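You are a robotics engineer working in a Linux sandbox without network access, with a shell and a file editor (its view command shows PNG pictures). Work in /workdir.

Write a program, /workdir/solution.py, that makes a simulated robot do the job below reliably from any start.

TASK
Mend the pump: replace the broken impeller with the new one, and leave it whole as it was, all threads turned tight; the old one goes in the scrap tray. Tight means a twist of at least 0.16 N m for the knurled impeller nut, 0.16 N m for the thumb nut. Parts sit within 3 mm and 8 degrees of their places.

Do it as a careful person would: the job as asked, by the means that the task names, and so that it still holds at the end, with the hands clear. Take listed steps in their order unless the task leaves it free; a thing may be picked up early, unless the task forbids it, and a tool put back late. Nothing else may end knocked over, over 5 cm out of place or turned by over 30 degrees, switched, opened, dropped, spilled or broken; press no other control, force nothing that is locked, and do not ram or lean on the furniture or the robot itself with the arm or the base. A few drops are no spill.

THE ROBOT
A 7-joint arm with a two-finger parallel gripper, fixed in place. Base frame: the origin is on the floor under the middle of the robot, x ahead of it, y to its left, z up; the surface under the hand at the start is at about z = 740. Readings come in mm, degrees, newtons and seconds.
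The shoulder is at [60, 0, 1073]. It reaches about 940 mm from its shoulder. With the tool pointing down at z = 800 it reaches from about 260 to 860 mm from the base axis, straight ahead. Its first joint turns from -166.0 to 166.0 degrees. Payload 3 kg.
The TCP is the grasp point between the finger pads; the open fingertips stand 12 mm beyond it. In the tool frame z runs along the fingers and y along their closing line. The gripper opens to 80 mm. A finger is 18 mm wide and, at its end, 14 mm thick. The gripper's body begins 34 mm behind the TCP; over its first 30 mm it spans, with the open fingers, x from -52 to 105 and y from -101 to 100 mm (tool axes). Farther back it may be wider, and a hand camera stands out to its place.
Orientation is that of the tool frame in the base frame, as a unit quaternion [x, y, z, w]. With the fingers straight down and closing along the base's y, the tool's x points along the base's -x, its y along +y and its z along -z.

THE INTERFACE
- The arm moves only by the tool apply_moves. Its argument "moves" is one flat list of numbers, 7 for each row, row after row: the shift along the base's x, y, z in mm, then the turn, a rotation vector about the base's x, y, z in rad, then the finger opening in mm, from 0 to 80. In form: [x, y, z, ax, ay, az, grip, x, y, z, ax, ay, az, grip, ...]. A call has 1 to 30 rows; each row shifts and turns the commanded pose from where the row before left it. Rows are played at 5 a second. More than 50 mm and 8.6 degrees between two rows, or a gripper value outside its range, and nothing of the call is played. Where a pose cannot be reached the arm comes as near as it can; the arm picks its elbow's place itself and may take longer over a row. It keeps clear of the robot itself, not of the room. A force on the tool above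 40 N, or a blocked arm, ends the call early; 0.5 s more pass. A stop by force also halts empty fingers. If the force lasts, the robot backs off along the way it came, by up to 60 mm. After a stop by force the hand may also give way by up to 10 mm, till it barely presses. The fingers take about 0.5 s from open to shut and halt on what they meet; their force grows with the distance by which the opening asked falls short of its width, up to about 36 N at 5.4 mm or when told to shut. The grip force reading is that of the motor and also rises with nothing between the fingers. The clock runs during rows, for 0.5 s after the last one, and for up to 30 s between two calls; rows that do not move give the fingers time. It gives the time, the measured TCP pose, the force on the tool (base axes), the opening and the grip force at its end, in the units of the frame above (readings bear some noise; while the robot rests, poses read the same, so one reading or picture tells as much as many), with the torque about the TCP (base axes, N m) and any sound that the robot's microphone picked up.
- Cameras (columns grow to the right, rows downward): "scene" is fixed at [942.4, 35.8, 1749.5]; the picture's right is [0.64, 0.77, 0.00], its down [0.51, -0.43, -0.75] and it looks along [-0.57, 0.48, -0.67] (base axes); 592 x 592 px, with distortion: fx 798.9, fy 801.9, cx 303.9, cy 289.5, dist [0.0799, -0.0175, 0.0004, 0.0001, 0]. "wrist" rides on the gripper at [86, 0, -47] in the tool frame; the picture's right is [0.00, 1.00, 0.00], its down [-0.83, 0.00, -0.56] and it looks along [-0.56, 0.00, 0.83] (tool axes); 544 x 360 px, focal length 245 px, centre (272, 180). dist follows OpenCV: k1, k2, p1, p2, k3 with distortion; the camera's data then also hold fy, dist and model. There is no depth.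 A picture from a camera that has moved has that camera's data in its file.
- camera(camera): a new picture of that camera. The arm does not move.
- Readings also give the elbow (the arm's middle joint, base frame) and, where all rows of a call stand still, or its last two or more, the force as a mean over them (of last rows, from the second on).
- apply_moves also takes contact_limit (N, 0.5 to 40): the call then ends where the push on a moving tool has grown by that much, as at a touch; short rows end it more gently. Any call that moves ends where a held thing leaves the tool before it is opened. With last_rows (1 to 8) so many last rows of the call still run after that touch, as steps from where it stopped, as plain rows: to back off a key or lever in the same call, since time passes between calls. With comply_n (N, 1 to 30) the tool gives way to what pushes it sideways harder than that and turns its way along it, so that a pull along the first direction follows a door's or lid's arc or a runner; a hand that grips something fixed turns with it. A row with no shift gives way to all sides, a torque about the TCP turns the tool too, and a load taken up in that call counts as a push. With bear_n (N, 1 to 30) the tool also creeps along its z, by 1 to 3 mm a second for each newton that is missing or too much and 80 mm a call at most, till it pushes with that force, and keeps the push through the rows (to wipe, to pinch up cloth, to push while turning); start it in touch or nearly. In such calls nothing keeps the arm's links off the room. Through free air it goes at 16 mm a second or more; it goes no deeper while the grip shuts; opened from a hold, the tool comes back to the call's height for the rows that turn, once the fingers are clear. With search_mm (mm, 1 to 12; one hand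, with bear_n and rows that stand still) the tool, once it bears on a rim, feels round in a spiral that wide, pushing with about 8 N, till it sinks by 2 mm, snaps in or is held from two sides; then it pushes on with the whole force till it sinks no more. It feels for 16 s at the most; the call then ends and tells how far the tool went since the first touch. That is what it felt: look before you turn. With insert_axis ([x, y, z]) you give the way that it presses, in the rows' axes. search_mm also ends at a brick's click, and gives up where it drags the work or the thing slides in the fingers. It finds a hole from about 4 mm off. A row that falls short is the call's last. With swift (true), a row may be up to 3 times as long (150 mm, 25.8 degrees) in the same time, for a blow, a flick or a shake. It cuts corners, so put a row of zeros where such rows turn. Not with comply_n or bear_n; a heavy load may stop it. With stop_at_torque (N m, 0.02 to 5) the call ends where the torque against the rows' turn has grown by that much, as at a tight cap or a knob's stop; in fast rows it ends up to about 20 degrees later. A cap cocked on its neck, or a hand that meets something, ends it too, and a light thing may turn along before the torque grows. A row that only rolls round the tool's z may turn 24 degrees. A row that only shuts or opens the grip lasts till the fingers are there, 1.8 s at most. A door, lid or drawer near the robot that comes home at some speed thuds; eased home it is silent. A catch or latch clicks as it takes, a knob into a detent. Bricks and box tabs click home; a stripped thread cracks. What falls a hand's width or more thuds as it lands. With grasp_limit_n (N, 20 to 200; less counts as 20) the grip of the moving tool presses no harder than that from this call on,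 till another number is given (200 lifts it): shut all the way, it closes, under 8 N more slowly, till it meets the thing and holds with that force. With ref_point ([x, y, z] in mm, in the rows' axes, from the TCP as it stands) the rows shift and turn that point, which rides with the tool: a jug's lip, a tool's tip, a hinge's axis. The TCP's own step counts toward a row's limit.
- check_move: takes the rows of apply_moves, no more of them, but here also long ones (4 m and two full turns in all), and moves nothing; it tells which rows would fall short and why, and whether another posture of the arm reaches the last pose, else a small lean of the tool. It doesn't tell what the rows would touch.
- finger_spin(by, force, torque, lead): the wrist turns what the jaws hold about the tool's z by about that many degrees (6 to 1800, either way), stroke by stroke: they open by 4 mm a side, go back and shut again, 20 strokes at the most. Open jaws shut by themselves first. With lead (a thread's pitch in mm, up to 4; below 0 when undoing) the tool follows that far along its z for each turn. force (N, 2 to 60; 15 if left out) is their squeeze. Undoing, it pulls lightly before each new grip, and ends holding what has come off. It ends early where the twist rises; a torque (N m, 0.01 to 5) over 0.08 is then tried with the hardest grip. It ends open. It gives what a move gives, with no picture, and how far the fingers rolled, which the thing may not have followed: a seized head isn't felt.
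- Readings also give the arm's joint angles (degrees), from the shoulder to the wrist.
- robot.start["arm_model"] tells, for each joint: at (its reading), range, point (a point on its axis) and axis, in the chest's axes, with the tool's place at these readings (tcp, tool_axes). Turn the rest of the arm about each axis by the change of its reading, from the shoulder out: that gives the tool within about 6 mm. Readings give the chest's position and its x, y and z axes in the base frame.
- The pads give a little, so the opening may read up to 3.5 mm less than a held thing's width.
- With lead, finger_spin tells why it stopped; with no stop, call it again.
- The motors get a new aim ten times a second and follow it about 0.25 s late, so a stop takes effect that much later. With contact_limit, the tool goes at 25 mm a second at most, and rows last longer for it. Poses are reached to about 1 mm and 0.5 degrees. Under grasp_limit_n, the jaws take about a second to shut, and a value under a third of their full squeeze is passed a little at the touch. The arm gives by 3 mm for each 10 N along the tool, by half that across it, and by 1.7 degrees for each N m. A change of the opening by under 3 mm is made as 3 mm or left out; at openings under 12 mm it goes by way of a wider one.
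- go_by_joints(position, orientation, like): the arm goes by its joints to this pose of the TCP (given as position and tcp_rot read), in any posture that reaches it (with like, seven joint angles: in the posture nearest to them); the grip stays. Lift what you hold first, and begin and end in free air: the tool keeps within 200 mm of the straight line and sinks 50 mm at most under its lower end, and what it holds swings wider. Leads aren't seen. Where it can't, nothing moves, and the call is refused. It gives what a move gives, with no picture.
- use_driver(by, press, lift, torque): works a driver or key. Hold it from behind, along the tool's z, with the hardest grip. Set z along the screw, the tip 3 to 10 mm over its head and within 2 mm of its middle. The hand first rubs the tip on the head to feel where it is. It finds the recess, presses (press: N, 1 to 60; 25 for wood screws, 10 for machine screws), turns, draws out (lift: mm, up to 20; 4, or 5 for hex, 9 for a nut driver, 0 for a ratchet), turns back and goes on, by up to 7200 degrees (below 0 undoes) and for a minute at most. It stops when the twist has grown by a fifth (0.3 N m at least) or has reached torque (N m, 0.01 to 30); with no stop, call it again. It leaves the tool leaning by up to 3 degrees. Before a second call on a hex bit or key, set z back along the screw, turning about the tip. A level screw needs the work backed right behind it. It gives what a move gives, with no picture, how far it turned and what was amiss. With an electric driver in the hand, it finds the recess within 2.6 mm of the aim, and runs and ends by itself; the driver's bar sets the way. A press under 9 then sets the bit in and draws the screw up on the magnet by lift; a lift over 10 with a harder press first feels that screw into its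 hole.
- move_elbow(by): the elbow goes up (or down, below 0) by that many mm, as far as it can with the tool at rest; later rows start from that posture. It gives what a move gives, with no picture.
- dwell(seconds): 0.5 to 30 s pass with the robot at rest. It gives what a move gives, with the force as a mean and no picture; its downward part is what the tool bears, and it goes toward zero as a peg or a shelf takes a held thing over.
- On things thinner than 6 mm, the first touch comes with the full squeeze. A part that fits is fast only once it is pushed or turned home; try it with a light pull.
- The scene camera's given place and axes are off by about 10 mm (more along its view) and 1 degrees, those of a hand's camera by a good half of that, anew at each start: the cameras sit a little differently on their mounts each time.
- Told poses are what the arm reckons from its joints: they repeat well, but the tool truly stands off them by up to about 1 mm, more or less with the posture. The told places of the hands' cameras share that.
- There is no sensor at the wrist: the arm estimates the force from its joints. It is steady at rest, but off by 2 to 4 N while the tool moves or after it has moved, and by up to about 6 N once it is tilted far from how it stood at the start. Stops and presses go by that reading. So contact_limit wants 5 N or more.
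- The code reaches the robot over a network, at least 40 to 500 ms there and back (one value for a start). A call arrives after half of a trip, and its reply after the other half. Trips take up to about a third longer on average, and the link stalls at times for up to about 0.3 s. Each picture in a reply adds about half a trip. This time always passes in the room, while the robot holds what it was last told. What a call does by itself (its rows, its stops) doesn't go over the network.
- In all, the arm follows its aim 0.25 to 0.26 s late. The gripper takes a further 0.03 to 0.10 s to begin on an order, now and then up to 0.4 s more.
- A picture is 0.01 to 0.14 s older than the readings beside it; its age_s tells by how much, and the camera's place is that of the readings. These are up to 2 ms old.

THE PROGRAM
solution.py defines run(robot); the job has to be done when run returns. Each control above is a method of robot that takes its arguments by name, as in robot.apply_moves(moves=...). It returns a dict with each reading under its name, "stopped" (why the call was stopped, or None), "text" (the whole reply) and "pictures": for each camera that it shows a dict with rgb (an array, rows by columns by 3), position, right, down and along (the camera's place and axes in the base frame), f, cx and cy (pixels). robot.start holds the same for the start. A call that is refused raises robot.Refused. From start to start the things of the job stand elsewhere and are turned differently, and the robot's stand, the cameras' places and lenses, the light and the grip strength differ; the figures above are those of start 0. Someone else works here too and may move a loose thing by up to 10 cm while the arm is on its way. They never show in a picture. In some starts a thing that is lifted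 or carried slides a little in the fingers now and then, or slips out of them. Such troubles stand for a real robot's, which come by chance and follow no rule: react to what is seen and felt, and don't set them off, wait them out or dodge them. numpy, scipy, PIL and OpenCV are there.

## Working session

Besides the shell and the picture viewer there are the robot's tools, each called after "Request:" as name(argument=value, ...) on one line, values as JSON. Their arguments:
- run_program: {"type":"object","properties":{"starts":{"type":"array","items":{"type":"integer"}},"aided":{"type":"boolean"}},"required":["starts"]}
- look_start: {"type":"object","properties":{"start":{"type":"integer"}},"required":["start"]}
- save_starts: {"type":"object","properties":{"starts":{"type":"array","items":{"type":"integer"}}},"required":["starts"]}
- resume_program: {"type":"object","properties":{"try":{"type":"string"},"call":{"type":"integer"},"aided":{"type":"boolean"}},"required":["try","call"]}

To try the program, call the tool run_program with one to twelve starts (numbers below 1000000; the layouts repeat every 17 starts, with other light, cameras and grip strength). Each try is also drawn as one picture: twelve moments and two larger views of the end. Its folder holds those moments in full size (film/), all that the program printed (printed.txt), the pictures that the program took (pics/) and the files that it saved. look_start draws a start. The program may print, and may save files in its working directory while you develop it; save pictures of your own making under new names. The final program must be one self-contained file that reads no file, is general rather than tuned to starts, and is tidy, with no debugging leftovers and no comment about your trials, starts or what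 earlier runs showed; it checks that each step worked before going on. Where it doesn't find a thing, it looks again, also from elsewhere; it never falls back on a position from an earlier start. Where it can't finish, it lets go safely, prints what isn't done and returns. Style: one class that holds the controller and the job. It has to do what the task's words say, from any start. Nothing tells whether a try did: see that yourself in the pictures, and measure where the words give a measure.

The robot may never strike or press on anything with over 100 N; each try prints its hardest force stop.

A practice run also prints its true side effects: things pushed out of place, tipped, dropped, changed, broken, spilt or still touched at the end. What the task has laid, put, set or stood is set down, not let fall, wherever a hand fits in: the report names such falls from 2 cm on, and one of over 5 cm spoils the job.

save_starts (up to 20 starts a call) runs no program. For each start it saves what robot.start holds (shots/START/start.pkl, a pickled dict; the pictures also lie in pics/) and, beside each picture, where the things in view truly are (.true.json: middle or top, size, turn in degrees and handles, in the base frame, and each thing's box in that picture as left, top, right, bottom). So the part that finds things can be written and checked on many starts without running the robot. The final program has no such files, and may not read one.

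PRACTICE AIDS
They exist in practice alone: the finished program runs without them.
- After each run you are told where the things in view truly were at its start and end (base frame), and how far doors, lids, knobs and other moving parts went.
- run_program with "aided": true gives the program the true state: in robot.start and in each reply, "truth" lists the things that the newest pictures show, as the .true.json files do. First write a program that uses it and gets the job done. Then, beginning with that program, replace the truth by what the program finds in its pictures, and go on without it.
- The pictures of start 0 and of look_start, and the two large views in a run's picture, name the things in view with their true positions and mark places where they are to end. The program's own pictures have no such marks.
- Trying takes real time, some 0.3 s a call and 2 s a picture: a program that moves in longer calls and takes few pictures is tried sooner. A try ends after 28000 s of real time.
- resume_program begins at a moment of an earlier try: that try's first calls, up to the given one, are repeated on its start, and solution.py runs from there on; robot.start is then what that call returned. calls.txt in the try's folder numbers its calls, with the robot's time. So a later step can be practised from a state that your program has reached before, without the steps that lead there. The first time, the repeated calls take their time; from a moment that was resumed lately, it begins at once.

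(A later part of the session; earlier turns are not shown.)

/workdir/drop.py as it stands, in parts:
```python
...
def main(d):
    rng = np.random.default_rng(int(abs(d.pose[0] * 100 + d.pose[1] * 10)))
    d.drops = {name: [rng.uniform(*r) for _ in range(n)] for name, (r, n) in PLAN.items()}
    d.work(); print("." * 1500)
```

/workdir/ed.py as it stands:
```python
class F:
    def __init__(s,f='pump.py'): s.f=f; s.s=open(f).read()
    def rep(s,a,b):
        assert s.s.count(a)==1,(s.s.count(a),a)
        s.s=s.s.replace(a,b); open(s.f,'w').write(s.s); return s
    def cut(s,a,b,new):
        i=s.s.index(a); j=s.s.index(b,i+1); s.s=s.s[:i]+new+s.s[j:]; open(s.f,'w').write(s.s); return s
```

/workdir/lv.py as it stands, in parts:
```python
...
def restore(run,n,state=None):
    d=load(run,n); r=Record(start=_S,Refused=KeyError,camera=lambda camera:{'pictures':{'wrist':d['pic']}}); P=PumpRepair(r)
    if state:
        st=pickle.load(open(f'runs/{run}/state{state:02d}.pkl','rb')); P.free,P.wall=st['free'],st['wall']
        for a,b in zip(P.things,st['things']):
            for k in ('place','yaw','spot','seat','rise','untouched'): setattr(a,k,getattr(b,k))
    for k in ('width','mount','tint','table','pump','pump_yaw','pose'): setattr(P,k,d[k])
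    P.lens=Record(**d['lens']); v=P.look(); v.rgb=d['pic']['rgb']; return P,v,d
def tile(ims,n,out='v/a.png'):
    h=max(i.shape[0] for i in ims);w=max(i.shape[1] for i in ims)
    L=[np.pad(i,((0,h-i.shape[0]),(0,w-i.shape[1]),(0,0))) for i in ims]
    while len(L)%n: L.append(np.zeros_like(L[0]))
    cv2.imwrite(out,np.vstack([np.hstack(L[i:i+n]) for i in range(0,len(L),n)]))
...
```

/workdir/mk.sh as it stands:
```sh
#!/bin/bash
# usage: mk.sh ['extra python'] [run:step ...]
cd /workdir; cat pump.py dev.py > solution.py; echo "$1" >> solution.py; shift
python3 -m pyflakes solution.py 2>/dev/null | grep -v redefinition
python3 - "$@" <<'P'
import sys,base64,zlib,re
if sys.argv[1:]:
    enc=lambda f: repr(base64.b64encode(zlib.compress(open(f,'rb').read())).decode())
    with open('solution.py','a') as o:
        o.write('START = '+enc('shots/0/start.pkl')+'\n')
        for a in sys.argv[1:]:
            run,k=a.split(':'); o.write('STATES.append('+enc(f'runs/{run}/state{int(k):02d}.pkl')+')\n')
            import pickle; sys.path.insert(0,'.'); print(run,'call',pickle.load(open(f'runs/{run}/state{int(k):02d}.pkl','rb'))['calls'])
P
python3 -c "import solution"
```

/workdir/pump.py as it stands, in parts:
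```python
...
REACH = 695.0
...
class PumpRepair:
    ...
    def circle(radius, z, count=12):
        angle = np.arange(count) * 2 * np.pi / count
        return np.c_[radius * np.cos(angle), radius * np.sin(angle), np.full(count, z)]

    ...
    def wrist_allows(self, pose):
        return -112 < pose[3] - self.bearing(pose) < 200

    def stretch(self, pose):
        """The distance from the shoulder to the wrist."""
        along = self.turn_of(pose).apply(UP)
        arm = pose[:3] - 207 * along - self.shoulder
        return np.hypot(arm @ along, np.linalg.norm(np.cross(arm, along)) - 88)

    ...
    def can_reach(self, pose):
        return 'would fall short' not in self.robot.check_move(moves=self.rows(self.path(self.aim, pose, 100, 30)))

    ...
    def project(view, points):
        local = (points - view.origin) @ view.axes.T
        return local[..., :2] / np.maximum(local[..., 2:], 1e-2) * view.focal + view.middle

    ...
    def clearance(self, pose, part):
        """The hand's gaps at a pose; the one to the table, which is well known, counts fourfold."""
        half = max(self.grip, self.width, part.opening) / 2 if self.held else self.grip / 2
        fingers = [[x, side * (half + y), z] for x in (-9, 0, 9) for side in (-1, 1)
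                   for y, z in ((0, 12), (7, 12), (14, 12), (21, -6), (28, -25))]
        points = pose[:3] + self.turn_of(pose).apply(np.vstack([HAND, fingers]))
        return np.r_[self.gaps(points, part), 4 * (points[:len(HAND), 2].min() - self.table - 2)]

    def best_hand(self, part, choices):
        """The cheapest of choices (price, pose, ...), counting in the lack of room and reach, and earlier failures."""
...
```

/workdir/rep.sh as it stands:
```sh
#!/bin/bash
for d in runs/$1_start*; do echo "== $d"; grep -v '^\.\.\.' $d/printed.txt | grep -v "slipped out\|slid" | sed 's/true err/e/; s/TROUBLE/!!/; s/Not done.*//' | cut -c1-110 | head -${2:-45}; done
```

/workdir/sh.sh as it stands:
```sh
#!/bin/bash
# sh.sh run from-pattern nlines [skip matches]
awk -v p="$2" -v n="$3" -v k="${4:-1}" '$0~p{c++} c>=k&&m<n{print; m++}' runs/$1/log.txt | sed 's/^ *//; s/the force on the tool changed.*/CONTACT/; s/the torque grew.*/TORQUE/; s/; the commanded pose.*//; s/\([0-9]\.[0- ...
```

```bash
cd /workdir && ./rep.sh 041 36
```

```text
== runs/041_start1
DROP thumb nut 1 at r105
144 SCAN thumb nut 1 L14 True r110 z7 tilt0 | e [-0.9, -0.6, -0.1] tilt 0
DROP thumb nut 3 at r142
355 SCAN thumb nut 3 L26 True r154 z8 tilt1 | true []
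DROP strainer cage at r45
407 SCAN strainer cage L35 True r81 z65 tilt56 | true []
458 SCAN strainer cage L39 True r221 z22 tilt0 | true []
DROP suction plate at r147
503 SCAN suction plate L46 True r155 z13 tilt3 | true []
560 SCAN suction plate L50 True r486 z9 tilt0 | true []
DROP impeller nut at r51
690 SCAN impeller nut L60 True r50 z73 tilt0 | true []
735 SCAN impeller nut L64 True r173 z7 tilt1 | true []
DROP broken impeller at r75
802 SCAN broken impeller L70 True r159 z18 tilt154 | true []
DROP new impeller at r22
888 SCAN new impeller L82 True r35 z80 tilt117 | true []
939 SCAN new impeller L86 True r176 z14 tilt0 | true []
939 !! the new impeller needs a new grip
1211 SCAN strainer cage L106 True r205 z22 tilt1 | true []
1262 SCAN thumb nut 3 L114 True r154 z7 tilt0 | true []
1305 SCAN thumb nut 3 L118 True r139 z8 tilt1 | true []
1609 SCAN thumb nut 1 L131 True r110 z7 tilt0 | e [-0.9, -0.6, -0.4] tilt 0
1669 SCAN thumb nut 1 L135 True r196 z7 tilt1 | e [-0.9, -1.1, -0.4] tilt 0
1669 !! the thumb nut 1 needs a new grip
The pump is mended, and the broken impeller lies in the scrap tray.
t 1909.1 pics 142 calls 915
== runs/041_start12
DROP thumb nut 1 at r112
140 SCAN thumb nut 1 L14 True r200 z7 tilt1 | e [-0.2, -1.0, -0.3] tilt 0
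163 SCAN thumb nut 1 L18 True r201 z7 tilt1 | e [-0.2, -0.4, -0.6] tilt 0
DROP thumb nut 3 at r104
384 SCAN thumb nut 3 L30 True r142 z7 tilt1 | e [-0.1, 0.1, -0.6] tilt 180
DROP strainer cage at r90
428 SCAN strainer cage L37 True r234 z36 tilt0 | e [0.6, -1.1, 15.1] tilt 180
454 SCAN strainer cage L41 True r234 z36 tilt0 | e [0.6, -0.4, 14.8] tilt 180
478 !! the fingers did not get hold of the strainer cage
496 SCAN strainer cage L45 True r235 z35 tilt7 | e [-0.0, -1.9, 13.8] tilt 180
523 !! the fingers did not get hold of the strainer cage
538 SCAN strainer cage L49 True r234 z36 tilt0 | e [0.6, -0.3, 14.7] tilt 180
566 !! the fingers did not get hold of the strainer cage
580 SCAN strainer cage L53 True r235 z36 tilt0 | e [0.6, -0.3, 14.8] tilt 180
605 !! the fingers did not get hold of the strainer cage
624 SCAN strainer cage L57 True r234 z36 tilt0 | e [0.6, -0.5, 14.8] tilt 180
653 !! the fingers did not get hold of the strainer cage
667 SCAN strainer cage L61 True r235 z35 tilt6 | e [-0.3, -1.9, 13.8] tilt 180
689 !! the fingers did not get hold of the strainer cage
708 SCAN strainer cage L65 True r234 z36 tilt0 | e [0.7, -0.2, 14.7] tilt 180
729 !! the fingers did not get hold of the strainer cage
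748 SCAN strainer cage L69 True r234 z36 tilt0 | e [0.6, -0.4, 14.6] tilt 180
773 !! the fingers did not get hold of the strainer cage
790 SCAN strainer cage L73 True r233 z35 tilt6 | e [2.0, -1.4, 14.1] tilt 180
815 !! the fingers did not get hold of the strainer cage
Stopped: the fingers did not get hold of the strainer cage. 
t 820.0 pics 76 calls 416
== runs/041_start15
DROP thumb nut 1 at r94
157 SCAN thumb nut 1 L14 True r142 z7 tilt1 | e [-0.3, -0.8, -0.1] tilt 180
DROP thumb nut 3 at r108
396 SCAN thumb nut 3 L26 True r115 z7 tilt1 | e [-1.1, 0.1, -0.1] tilt 0
DROP strainer cage at r67
447 SCAN strainer cage L33 False r90 z22 tilt0 | e [298.0, -89.7, 0.2] tilt 0
477 SCAN strainer cage L37 False r90 z22 tilt0 | e [298.0, -89.7, 0.2] tilt 0
504 SCAN strainer cage L41 True r394 z21 tilt1 | e [-0.4, -0.9, 0.2] tilt 0
533 SCAN strainer cage L45 True r394 z21 tilt0 | e [-0.4, -0.7, 0.0] tilt 0
DROP suction plate at r69
591 SCAN suction plate L52 True r143 z17 tilt7 | e [-0.7, 0.1, 0.2] tilt 7
646 SCAN suction plate L56 True r301 z9 tilt0 | e [-1.1, -0.3, -0.0] tilt 0
DROP impeller nut at r66
779 SCAN impeller nut L64 True r75 z13 tilt2 | e [-0.6, -0.0, -0.7] tilt 0
834 SCAN impeller nut L68 True r353 z7 tilt1 | e [-0.1, -0.3, -0.6] tilt 0
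DROP broken impeller at r92
910 SCAN broken impeller L74 False r115 z14 tilt0 | e [-122.0, 0.2, -0.8] tilt 180
937 SCAN broken impeller L78 False r115 z14 tilt0 | e [-122.0, 0.2, -0.8] tilt 180
964 SCAN broken impeller L82 True r234 z14 tilt179 | e [-1.0, -0.9, -0.2] tilt 180
DROP new impeller at r61
1103 SCAN new impeller L95 True r154 z13 tilt180 | e [0.4, -0.1, -1.0] tilt 180
1130 SCAN new impeller L99 True r153 z13 tilt179 | e [-0.1, -0.1, -0.9] tilt 180
1185 SCAN new impeller L103 True r186 z13 tilt1 | e [-0.8, -0.9, 0.1] tilt 0
1185 !! the new impeller needs a new grip
1447 SCAN strainer cage L120 True r394 z21 tilt1 | e [-0.3, -0.7, -0.0] tilt 0
1500 SCAN strainer cage L124 True r203 z21 tilt0 | e [0.0, -0.5, -0.1] tilt 0
1500 !! the strainer cage needs a new grip
1566 SCAN thumb nut 3 L133 True r96 z7 tilt0 | e [-0.5, -0.5, -0.1] tilt 0
1624 SCAN thumb nut 3 L137 True r221 z7 tilt2 | e [-0.2, -0.7, -0.2] tilt 0
1624 !! the thumb nut 3 needs a new grip
The pump is mended, and the broken impeller lies in the scrap tray.
t 2171.0 pics 152 calls 988
== runs/041_start3
DROP thumb nut 1 at r99
142 SCAN thumb nut 1 L14 True r274 z7 tilt1 | true []
166 SCAN thumb nut 1 L18 True r274 z7 tilt0 | true []
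DROP thumb nut 3 at r143
385 SCAN thumb nut 3 L30 True r157 z7 tilt1 | true []
DROP strainer cage at r45
442 SCAN strainer cage L41 False r67 z22 tilt0 | e [336.2, 48.2, 0.9] tilt 0
469 SCAN strainer cage L45 False r67 z22 tilt0 | e [336.2, 48.2, 0.9] tilt 0
495 SCAN strainer cage L49 True r405 z22 tilt0 | e [-0.5, -0.1, 1.0] tilt 0
521 SCAN strainer cage L53 True r405 z21 tilt0 | e [-0.4, 0.1, 0.7] tilt 0
DROP suction plate at r93
576 SCAN suction plate L61 True r85 z62 tilt66 | e [-0.6, 0.6, 0.6] tilt 65
634 SCAN suction plate L65 True r344 z9 tilt0 | e [0.1, 0.5, 0.5] tilt 0
DROP impeller nut at r44
763 SCAN impeller nut L75 True r183 z11 tilt85 | e [0.1, 0.6, 0.5] tilt 90
786 SCAN impeller nut L79 True r182 z11 tilt90 | e [0.1, 0.6, 0.7] tilt 90
840 SCAN impeller nut L83 True r170 z7 tilt0 | e [-0.1, -0.3, -0.0] tilt 180
DROP broken impeller at r36
920 SCAN broken impeller L92 True r150 z14 tilt179 | true []
944 !! the fingers did not get hold of the broken impeller
965 SCAN broken impeller L96 True r150 z14 tilt180 | true []
994 !! the fingers did not get hold of the broken impeller
1012 SCAN broken impeller L100 True r150 z14 tilt179 | true []
1037 !! the fingers did not get hold of the broken impeller
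1057 SCAN broken impeller L104 True r150 z14 tilt180 | e [-0.0, -0.1, 0.2] tilt 180
1066 !! the hand was held up on its way
1088 SCAN broken impeller L108 True r150 z14 tilt180 | e [0.2, -0.2, 0.2] tilt 180
1115 !! the fingers did not get hold of the broken impeller
1133 SCAN broken impeller L112 True r150 z14 tilt179 | e [0.0, -0.1, -0.1] tilt 180
1144 !! the hand was held up on its way
1167 SCAN broken impeller L116 True r150 z14 tilt180 | e [0.1, -0.1, -0.1] tilt 180
1191 !! the fingers did not get hold of the broken impeller
1211 SCAN broken impeller L120 True r150 z14 tilt180 | e [0.1, -0.1, -0.1] tilt 180
1220 !! the hand was held up on its way
1243 SCAN broken impeller L124 True r150 z14 tilt180 | e [0.1, -0.1, 0.1] tilt 180
1257 !! the hand was held up on its way
== runs/041_start7
DROP thumb nut 1 at r136
147 SCAN thumb nut 1 L14 True r161 z7 tilt1 | true []
DROP thumb nut 3 at r141
367 SCAN thumb nut 3 L26 True r157 z7 tilt1 | true []
DROP strainer cage at r44
421 SCAN strainer cage L35 True r91 z63 tilt50 | true []
467 SCAN strainer cage L39 True r228 z21 tilt0 | true []
DROP suction plate at r115
512 SCAN suction plate L46 True r156 z9 tilt0 | true []
DROP impeller nut at r18
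646 SCAN impeller nut L56 True r176 z7 tilt0 | true []
668 SCAN impeller nut L60 True r176 z7 tilt0 | true []
DROP broken impeller at r84
734 SCAN broken impeller L66 False r105 z14 tilt0 | true []
757 SCAN broken impeller L70 True r124 z30 tilt26 | true []
781 SCAN broken impeller L74 True r124 z29 tilt26 | true []
DROP new impeller at r20
857 SCAN new impeller L85 True r36 z79 tilt118 | true []
909 SCAN new impeller L89 True r184 z13 tilt0 | true []
909 !! the new impeller needs a new grip
1105 SCAN suction plate L102 True r156 z9 tilt0 | true []
1156 SCAN suction plate L106 True r402 z10 tilt0 | true []
1156 !! the suction plate needs a new grip
1251 SCAN thumb nut 3 L120 True r158 z7 tilt0 | true []
1303 SCAN thumb nut 3 L124 True r192 z7 tilt1 | true []
1303 !! the thumb nut 3 needs a new grip
1602 SCAN thumb nut 1 L136 True r161 z7 tilt2 | true []
1648 SCAN thumb nut 1 L140 True r180 z7 tilt1 | e [0.2, -0.8, -0.8] tilt 180
1648 !! the thumb nut 1 needs a new grip
The pump is mended, and the broken impeller lies in the scrap tray.
t 1873.9 pics 147 calls 896
== runs/041_start9
DROP thumb nut 1 at r126
140 SCAN thumb nut 1 L14 True r123 z7 tilt0 | e [-0.5, -0.4, -0.1] tilt 0
DROP thumb nut 3 at r126
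352 SCAN thumb nut 3 L26 True r159 z7 tilt1 | e [-0.9, -0.7, -0.5] tilt 0
374 SCAN thumb nut 3 L30 True r159 z7 tilt1 | e [-1.2, -0.4, -0.5] tilt 0
DROP strainer cage at r147
418 SCAN strainer cage L37 True r165 z21 tilt0 | e [-1.2, -0.5, -0.5] tilt 0
DROP suction plate at r152
465 SCAN suction plate L45 True r183 z9 tilt0 | e [-1.1, -0.5, -1.3] tilt 0
DROP impeller nut at r46
591 SCAN impeller nut L55 True r48 z72 tilt0 | e [-0.7, -0.7, -1.3] tilt 0
636 SCAN impeller nut L59 True r292 z6 tilt1 | e [-0.5, -0.0, -1.1] tilt 0
DROP broken impeller at r67
701 SCAN broken impeller L65 True r206 z16 tilt169 | e [-0.4, -0.8, -0.7] tilt 168
724 SCAN broken impeller L69 True r206 z16 tilt170 | e [-0.4, -0.9, -0.6] tilt 168
765 SCAN broken impeller L73 True r374 z18 tilt0 | e [-1.1, -0.0, 0.4] tilt 0
DROP new impeller at r21
854 SCAN new impeller L85 True r13 z87 tilt62 | e [-0.9, 0.0, -0.7] tilt 61
874 !! the fingers did not get hold of the new impeller
900 SCAN new impeller L91 True r12 z87 tilt61 | e [-1.1, -0.2, -0.7] tilt 61
946 SCAN new impeller L97 True r12 z87 tilt62 | e [-0.2, -0.2, -0.8] tilt 61
996 SCAN new impeller L101 True r199 z13 tilt0 | e [-0.9, -0.8, -0.7] tilt 0
996 !! the new impeller needs a new grip
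1240 SCAN thumb nut 3 L124 True r245 z6 tilt0 | e [-0.6, 0.1, -1.2] tilt 0
1263 SCAN thumb nut 3 L128 True r246 z6 tilt1 | e [-0.4, -0.7, -1.1] tilt 0
1553 SCAN thumb nut 1 L141 True r188 z7 tilt0 | e [-1.0, -0.4, -0.4] tilt 180
1603 SCAN thumb nut 1 L145 True r190 z7 tilt1 | e [-1.3, -0.9, -0.5] tilt 180
1603 !! the thumb nut 1 needs a new grip
The pump is mended, and the broken impeller lies in the scrap tray.
t 1828.2 pics 152 calls 935
```

```bash
cd /workdir && sed -i 's/; print("." \* 1500)//' drop.py; for k in 1 2 4 6; do ./sh.sh 041_start3 'pick_roughly broken' 40 $k | sed '/TROUBLE/q' | grep -v ' 1r .*g80 *->' | cut -c1-200; echo; done; python3 lv.py 2 1 041_start3:92,93,94,95
```

```text
>pick_roughly broken impeller
#451 check (would fall short) would fall short: row 3 (row 3: the arm is stretched; short by 18.0 mm and 4.0 degrees; no clear posture reaches the last pose from here)
#452 check (would fall short) would fall short: row 3 (row 3: the arm is stretched; short by 5.0 mm and 1.0 degrees; no clear posture reaches the last pose from here)
#453 check (every row is in reach) every row is in reach
best broken impeller (3.75 [311.5, 815.8, 772.1, 223.0, 17.0, -18.3] -153.98 0) gaps [-7.6, -3.3, 2.2, 6.1] stretch 711.29 t 3.11
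#454 928.4 6r [66.8, 120.5, -44.9] a-31 g80  -> (311.6 816.4 896.0) F (-1.8 1.1 -2.0) Tz -0.15 w 80.0 
>settle [311.5, 815.8, 895.4, 223.0, 17.0, -18.3]
#460 939.5 30r [-0.3, 0.2, -119.3] a0 g80 cl8} -> (311.5 815.9 785.1) F (-1.1 0.2 0.6) Tz 0.11 w 80.0 stopped in row 30: CONTACT
#461 940.8 4r [0.0, -0.1, -13.0] a0 g80 cl8} -> (311.9 816.4 785.1) F (-0.7 2.0 -1.1) Tz -0.01 w 80.0 stopped in row 3: CONTACT
#463 944.0 8r [-0.1, 0.2, 110.3] a0 g80  -> (311.8 814.8 895.1) F (-1.2 2.5 -2.5) Tz -0.07 w 80.0 
TROUBLE RuntimeError('the fingers did not get hold of the broken impeller')

>pick_roughly broken impeller
#477 check (would fall short) would fall short: row 3 (row 3: the arm is stretched; short by 20.0 mm and 5.0 degrees; no clear posture reaches the last pose from here)
#478 check (would fall short) would fall short: row 3 (row 3: the arm is stretched; short by 6.0 mm and 1.0 degrees; no clear posture reaches the last pose from here)
#479 check (would fall short) would fall short: row 3 (row 3: the arm is stretched; short by 36.0 mm and 2.0 degrees; no clear posture reaches the last pose from here)
#480 check (would fall short) would fall short: row 3 (row 3: the arm is stretched; short by 37.0 mm and 3.0 degrees; no clear posture reaches the last pose from here)
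#481 check (would fall short) would fall short: row 3 (row 3: the arm is stretched; short by 35.0 mm and 8.0 degrees; no clear posture reaches the last pose from here)
#482 check (would fall short) would fall short: row 5 (row 5: the arm is stretched; short by 29.0 mm and 16.0 degrees; no clear posture reaches the last pose from here)
#483 check (every row is in reach) every row is in reach
best broken impeller (6.15 [311.5, 815.6, 771.8, 117.3, 35.5, 18.4] 140.37 0) gaps [-16.2, -2.6, 3.1, 8.5] stretch 704.56 t 4.41
#484 977.4 18r [46.4, 125.4, -36.2] a-125 g80  -> (311.2 816.2 905.1) F (-1.5 0.0 -2.7) Tz -0.07 w 79.5 
>settle [311.5, 815.6, 904.4, 117.3, 35.5, 18.4]
#490 988.4 30r [-0.1, -0.0, -116.6] a0 g80 cl8} -> (311.6 815.5 788.9) F (-1.6 0.1 1.7) Tz -0.01 w 79.5 
#491 989.6 4r [-0.0, 0.0, -16.0] a0 g80 cl8} -> (311.7 815.3 788.5) F (-2.0 0.5 -0.9) Tz 0.05 w 79.5 stopped in row 3: CONTACT
#492 990.8 5r [-0.2, 0.3, -16.7] a-0 g80 cl8} -> (311.3 815.2 789.5) F (-0.9 1.4 0.0) Tz 0.05 w 79.5 stopped in row 3: CONTACT
#494 994.0 8r [0.0, -0.0, 114.7] a-0 g80  -> (311.8 815.9 903.2) F (-0.6 1.4 -2.1) Tz -0.04 w 79.5 
TROUBLE RuntimeError('the fingers did not get hold of the broken impeller')

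>pick_roughly broken impeller
#530 check (would fall short) would fall short: row 3 (row 3: the arm is stretched; short by 37.0 mm and 3.0 degrees; no clear posture reaches the last pose from here)
#531 check (would fall short) would fall short: row 3 (row 3: the arm is stretched; short by 36.0 mm and 2.0 degrees; no clear posture reaches the last pose from here)
#532 check (would fall short) would fall short: row 5 (row 5: the arm is stretched; short by 35.0 mm and 19.0 degrees; no clear posture reaches the last pose from here)
#533 check (would fall short) would fall short: row 5 (row 5: the arm is stretched; short by 20.0 mm and 11.0 degrees; no clear posture reaches the last pose from here)
#534 check (would fall short) would fall short: row 3 (row 3: the arm is stretched; short by 35.0 mm and 10.0 degrees; no clear posture reaches the last pose from here)
#535 check (would fall short) would fall short: row 4 (row 4: the arm is stretched; short by 43.0 mm and 23.0 degrees; no clear posture reaches the last pose from here)
#536 check (would fall short) would fall short: row 5 (row 5: the arm is stretched; short by 29.0 mm and 16.0 degrees; no clear posture reaches the last pose from here)
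best broken impeller (1.15 [311.0, 815.8, 771.7, 240.5, 4.4, -2.5] 184.84 0) gaps [7.6, 7.6, 7.6, 8.6] stretch 755.25 t 4.88
#537 1066.0 5r [45.9, 125.5, -56.5] a-13 g80  -> (299.1 784.0 896.9) F (-1.2 -0.5 -0.6) Tz -0.05 w 80.0 
TROUBLE RuntimeError('the hand was held up on its way')

>pick_roughly broken impeller
#579 check (would fall short) would fall short: row 9, 10 (row 9: the arm is stretched; short by 20.0 mm and 26.0 degrees; no clear posture reaches the last pose from her
#580 check (would fall short) would fall short: row 9, 10 (row 9: the arm is stretched; short by 23.0 mm and 29.0 degrees; no clear posture reaches the last pose from her
#581 check (would fall short) would fall short: row 4 (row 4: the arm is stretched; short by 48.0 mm and 25.0 degrees; no clear posture reaches the last pose from here)
#582 check (would fall short) would fall short: row 5 (row 5: the arm is stretched; short by 33.0 mm and 19.0 degrees; no clear posture reaches the last pose from here)
#583 check (would fall short) would fall short: row 9, 10 (row 9: the arm is stretched; short by 18.0 mm and 22.0 degrees; no clear posture reaches the last pose from her
#584 check (would fall short) would fall short: row 4 (row 4: the arm is stretched; short by 53.0 mm and 27.0 degrees; no clear posture reaches the last pose from here)
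#585 check (would fall short) would fall short: row 3 (row 3: the arm is stretched; short by 24.0 mm and 6.0 degrees; no clear posture reaches the last pose from here)
#586 check (would fall short) would fall short: row 3 (row 3: the arm is stretched; short by 35.0 mm and 2.0 degrees; no clear posture reaches the last pose from here)
#587 check (would fall short) would fall short: row 9, 10 (row 9: the arm is stretched; short by 17.0 mm and 22.0 degrees; no clear posture reaches the last pose from her
#588 check (would fall short) would fall short: row 9, 10 (row 9: the arm is stretched; short by 16.0 mm and 21.0 degrees; no clear posture reaches the last pose from her
#589 check (would fall short) would fall short: row 3 (row 3: the arm is stretched; short by 13.0 mm and 1.0 degrees; no clear posture reaches the last pose from here)
#590 check (would fall short) would fall short: row 3 (row 3: the arm is stretched; short by 35.0 mm and 2.0 degrees; no clear posture reaches the last pose from here)
#591 check (would fall short) would fall short: row 4 (row 4: the arm is stretched; short by 40.0 mm and 22.0 degrees; no clear posture reaches the last pose from here)
best broken impeller (1.65 [311.1, 815.8, 771.4, 218.4, 3.1, -3.9] 184.84 0) gaps [2.3, 7.4, 9.2, 13.9] stretch 757.8 t 6.27
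#592 1144.5 5r [46.2, 125.6, -56.7] a-35 g80  -> (300.0 781.8 899.1) F (-0.4 0.9 -0.8) Tz -0.18 w 79.5 
TROUBLE RuntimeError('the hand was held up on its way')
```

View /workdir/v/a.png

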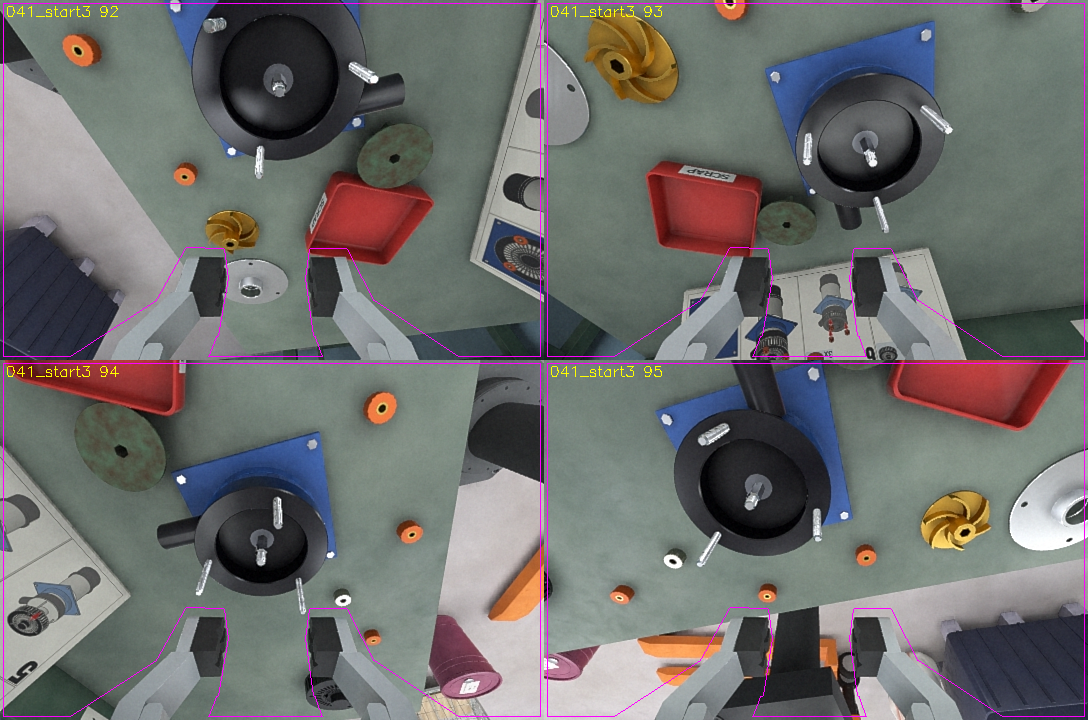

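```bash
cd /workdir && cat > t9.py <<'EOF'
from lv import *
ims=[]
for L in (41,42,43,44):
    P,v,d=restore('041_start12',L)
    t=[t for t in d['truth'] if 'cage' in t['name']][0]; print(t)
    c=P.project(v,np.array(t['centre'],float))
    im=v.rgb[...,::-1].copy(); im=(255*(im/255.)**0.6).astype(np.uint8)
    im=cv2.resize(cv2.getRectSubPix(im,(220,220),(float(c[0]),float(c[1]))),None,fx=2.2,fy=2.2,interpolation=cv2.INTER_CUBIC)
    for r in (40,44,48,64):
        for p in P.project(v,np.array([*t['centre'][:2],t['centre'][2]+21.5])+P.circle(r,0,12)): cv2.circle(im,tuple(((p-c+109.5)*2.2+.6).round().astype(int)),1,(0,255,255),-1)
    ims.append(im)
tile(ims[:3],3)
EOF
python3 t9.py
```

```text
{'name': 'strainer cage', 'centre': [-84.0, 586.0, 761.0], 'size': [128.0, 128.0, 43.0], 'yaw': 154.0, 'tilt': 180, 'foot_top_z': [740.0, 783.0]}
{'name': 'strainer cage', 'centre': [-84.0, 586.0, 761.0], 'size': [128.0, 128.0, 43.0], 'yaw': 154.0, 'tilt': 180, 'foot_top_z': [740.0, 783.0]}
{'name': 'strainer cage', 'centre': [-84.0, 586.0, 761.0], 'size': [128.0, 128.0, 43.0], 'yaw': 154.0, 'tilt': 180, 'foot_top_z': [740.0, 783.0]}
{'name': 'strainer cage', 'centre': [-84.0, 586.0, 761.0], 'size': [128.0, 128.0, 43.0], 'yaw': 154.0, 'tilt': 180, 'foot_top_z': [740.0, 783.0]}
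```

View /workdir/v/a.png

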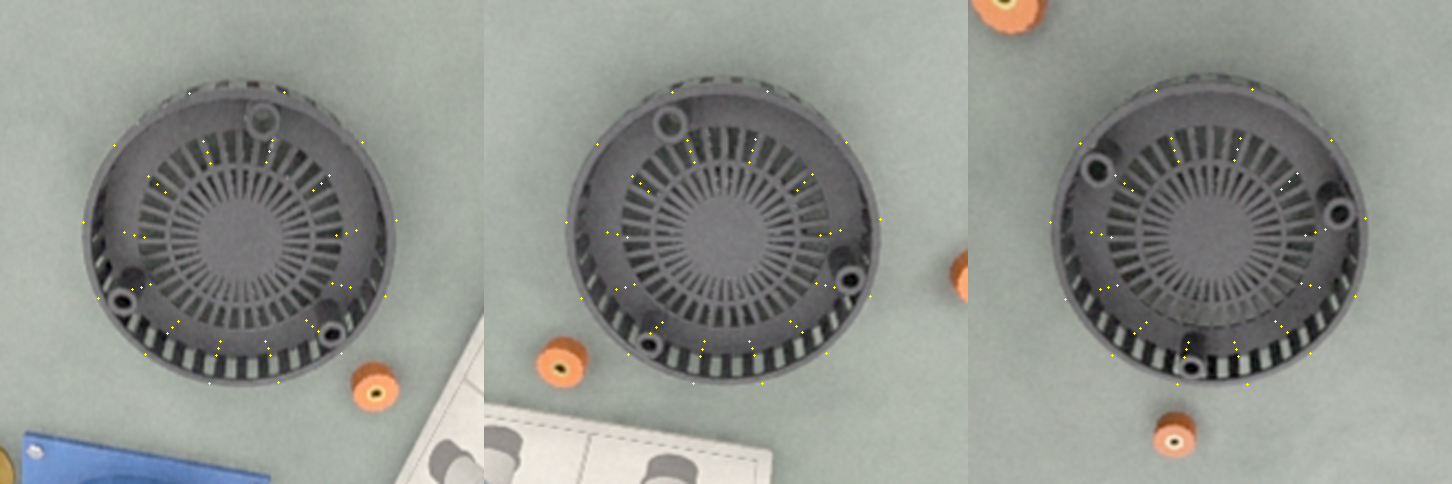

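```bash
cd /workdir && for a in "041_start7 suction.plate" "041_start7 thumb.nut.3" "041_start7 thumb.nut.1" "041_start9 thumb.nut.3" "041_start9 thumb.nut.1" "041_start1 thumb.nut.3" "041_start15 strainer"; do set -- $a; echo "== $a"; ./sh.sh $1 ">put_on $2" 40 | grep -E "^(best|search|>pick|SCAN|TROU)" | head -5 | cut -c1-170; done
```

```text
== 041_start7 suction.plate
>pick suction plate
>pick_level suction plate
best suction plate (0.0 [-0.7, 675.7, 757.4, 90.3, 0.0, 0.0]) gaps [-11.2, -3.1, 1.5, 11.7] stretch 600.34 t 0.0
best suction plate (0.6 [-0.7, 675.7, 757.4, 30.3, 0.0, 0.0]) gaps [4.2, 18.5, 34.3, 38.2] stretch 600.34 t 0.0
SCAN suction plate L102 True r156 z9 tilt0 | true [] [-0.4, 675.9, 739.0] [-0.0, -0.0, 1.0] t 8.51
== 041_start7 thumb.nut.3
>pick thumb nut 3
>pick_level thumb nut 3
best thumb nut 3 (0.0 [291.5, 644.1, 753.6, 185.7, 0.0, 0.0]) gaps [-2.6, 10.1, 17.0, 17.1] stretch 606.94 t 0.01
SCAN thumb nut 3 L120 True r158 z7 tilt0 | true [] [291.7, 643.8, 739.4] [-0.0, -0.0, 1.0] t 5.01
>pick_level thumb nut 3
== 041_start7 thumb.nut.1
>pick thumb nut 1
>pick_level thumb nut 1
best thumb nut 1 (0.15 [306.9, 677.0, 753.8, 205.3, 0.0, 0.0]) gaps [2.6, 8.9, 9.0, 9.3] stretch 642.48 t 0.01
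SCAN thumb nut 1 L136 True r161 z7 tilt2 | true [] [307.5, 677.2, 739.2] [-0.0, -0.0, 1.0] t 5.01
>pick_level thumb nut 1
== 041_start9 thumb.nut.3
>pick thumb nut 3
>pick_level thumb nut 3
best thumb nut 3 (0.0 [550.9, 191.7, 754.0, 140.1, 0.0, 0.0]) gaps [25.0, 33.5, 33.9, 34.1] stretch 452.96 t 0.01
search thumb nut 3 view123 R 10 ([550.9, 191.7, 739.5] -44.79 0.0) truth [701.0, 246.0, 740.0] yaw -8.0 tilt 0 err [-150.1, -54.3, -0.5] t 0.0
search thumb nut 3 view123 R 120 ([550.9, 191.7, 739.5] -44.79 0.0) truth [701.0, 246.0, 740.0] yaw -8.0 tilt 0 err [-150.1, -54.3, -0.5] t 0.07
== 041_start9 thumb.nut.1
>pick thumb nut 1
>pick_level thumb nut 1
best thumb nut 1 (0.0 [574.5, 264.7, 754.4, 146.3, 0.0, 0.0]) gaps [6.2, 6.6, 6.9, 11.7] stretch 503.0 t 0.01
search thumb nut 1 view140 R 10 ([574.5, 264.7, 739.5] -44.79 0.0) truth [658.0, 329.0, 740.0] yaw -133.0 tilt 180 err [-83.5, -64.3, -0.5] t 0.0
search thumb nut 1 view140 R 120 ([657.3, 327.9, 739.4] -44.79 0.87) truth [658.0, 329.0, 740.0] yaw -133.0 tilt 180 err [-0.7, -1.1, -0.6] t 0.07
== 041_start1 thumb.nut.3
>pick thumb nut 3
>pick_level thumb nut 3
best thumb nut 3 (0.15 [134.4, 688.0, 754.6, 183.4, 0.0, 0.0]) gaps [4.7, 22.2, 23.6, 23.7] stretch 614.28 t 0.01
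SCAN thumb nut 3 L114 True r154 z7 tilt0 | true [] [134.2, 688.1, 739.6] [0.0, -0.0, 1.0] t 4.94
>pick_level thumb nut 3
== 041_start15 strainer
>pick strainer cage
>pick_level strainer cage
best strainer cage (0.0 [-237.2, 740.3, 782.0, 90.2, 0.0, 0.0]) gaps [123.1, 145.9, 179.0, 210.6] stretch 714.55 t 0.0
best strainer cage (0.0 [-237.2, 740.3, 782.0, 90.2, 0.0, 0.0]) gaps [123.1, 145.9, 179.0, 210.6] stretch 714.55 t 0.0
SCAN strainer cage L120 True r394 z21 tilt1 | true err [-0.3, -0.7, -0.0] tilt 0 [-237.1, 740.3, 739.5] [-0.0, -0.0, 1.0] t 7.4
```

```bash
cd /workdir && cat > e6.py <<'EOF'
from ed import F
f=F()
f.rep('''        feasible = (choice for _, choice in ranked[:60] if np.linalg.norm(choice[1][4:]) < 8 or self.can_reach(choice[1]))
        return next(feasible, ranked[0][1])
''','''        return next((choice for _, choice in ranked[:60] if self.can_reach(choice[1])), ranked[0][1])
''')
f.rep('''    def can_reach(self, pose):
''','''    def can_reach(self, pose):
        if np.linalg.norm(pose[4:]) < 8 and self.stretch(pose) < REACH:
            return True
''')
f.rep('''            if any(self.wrist_allows(pose) for _, pose in choices):
                pose = self.best_hand(part, choices)[1]
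                if self.clearance(pose, part).min() > 6 and self.stretch(pose) < REACH:
                    return pose
''','''            if any(self.wrist_allows(pose) and self.stretch(pose) < REACH for _, pose in choices):
                pose = self.best_hand(part, choices)[1]
                if self.clearance(pose, part).min() > 6:
                    return pose
''')
EOF
python3 e6.py; cp pump.py pump_v3.py; ./mk.sh ""
```

```text
(no output)
```

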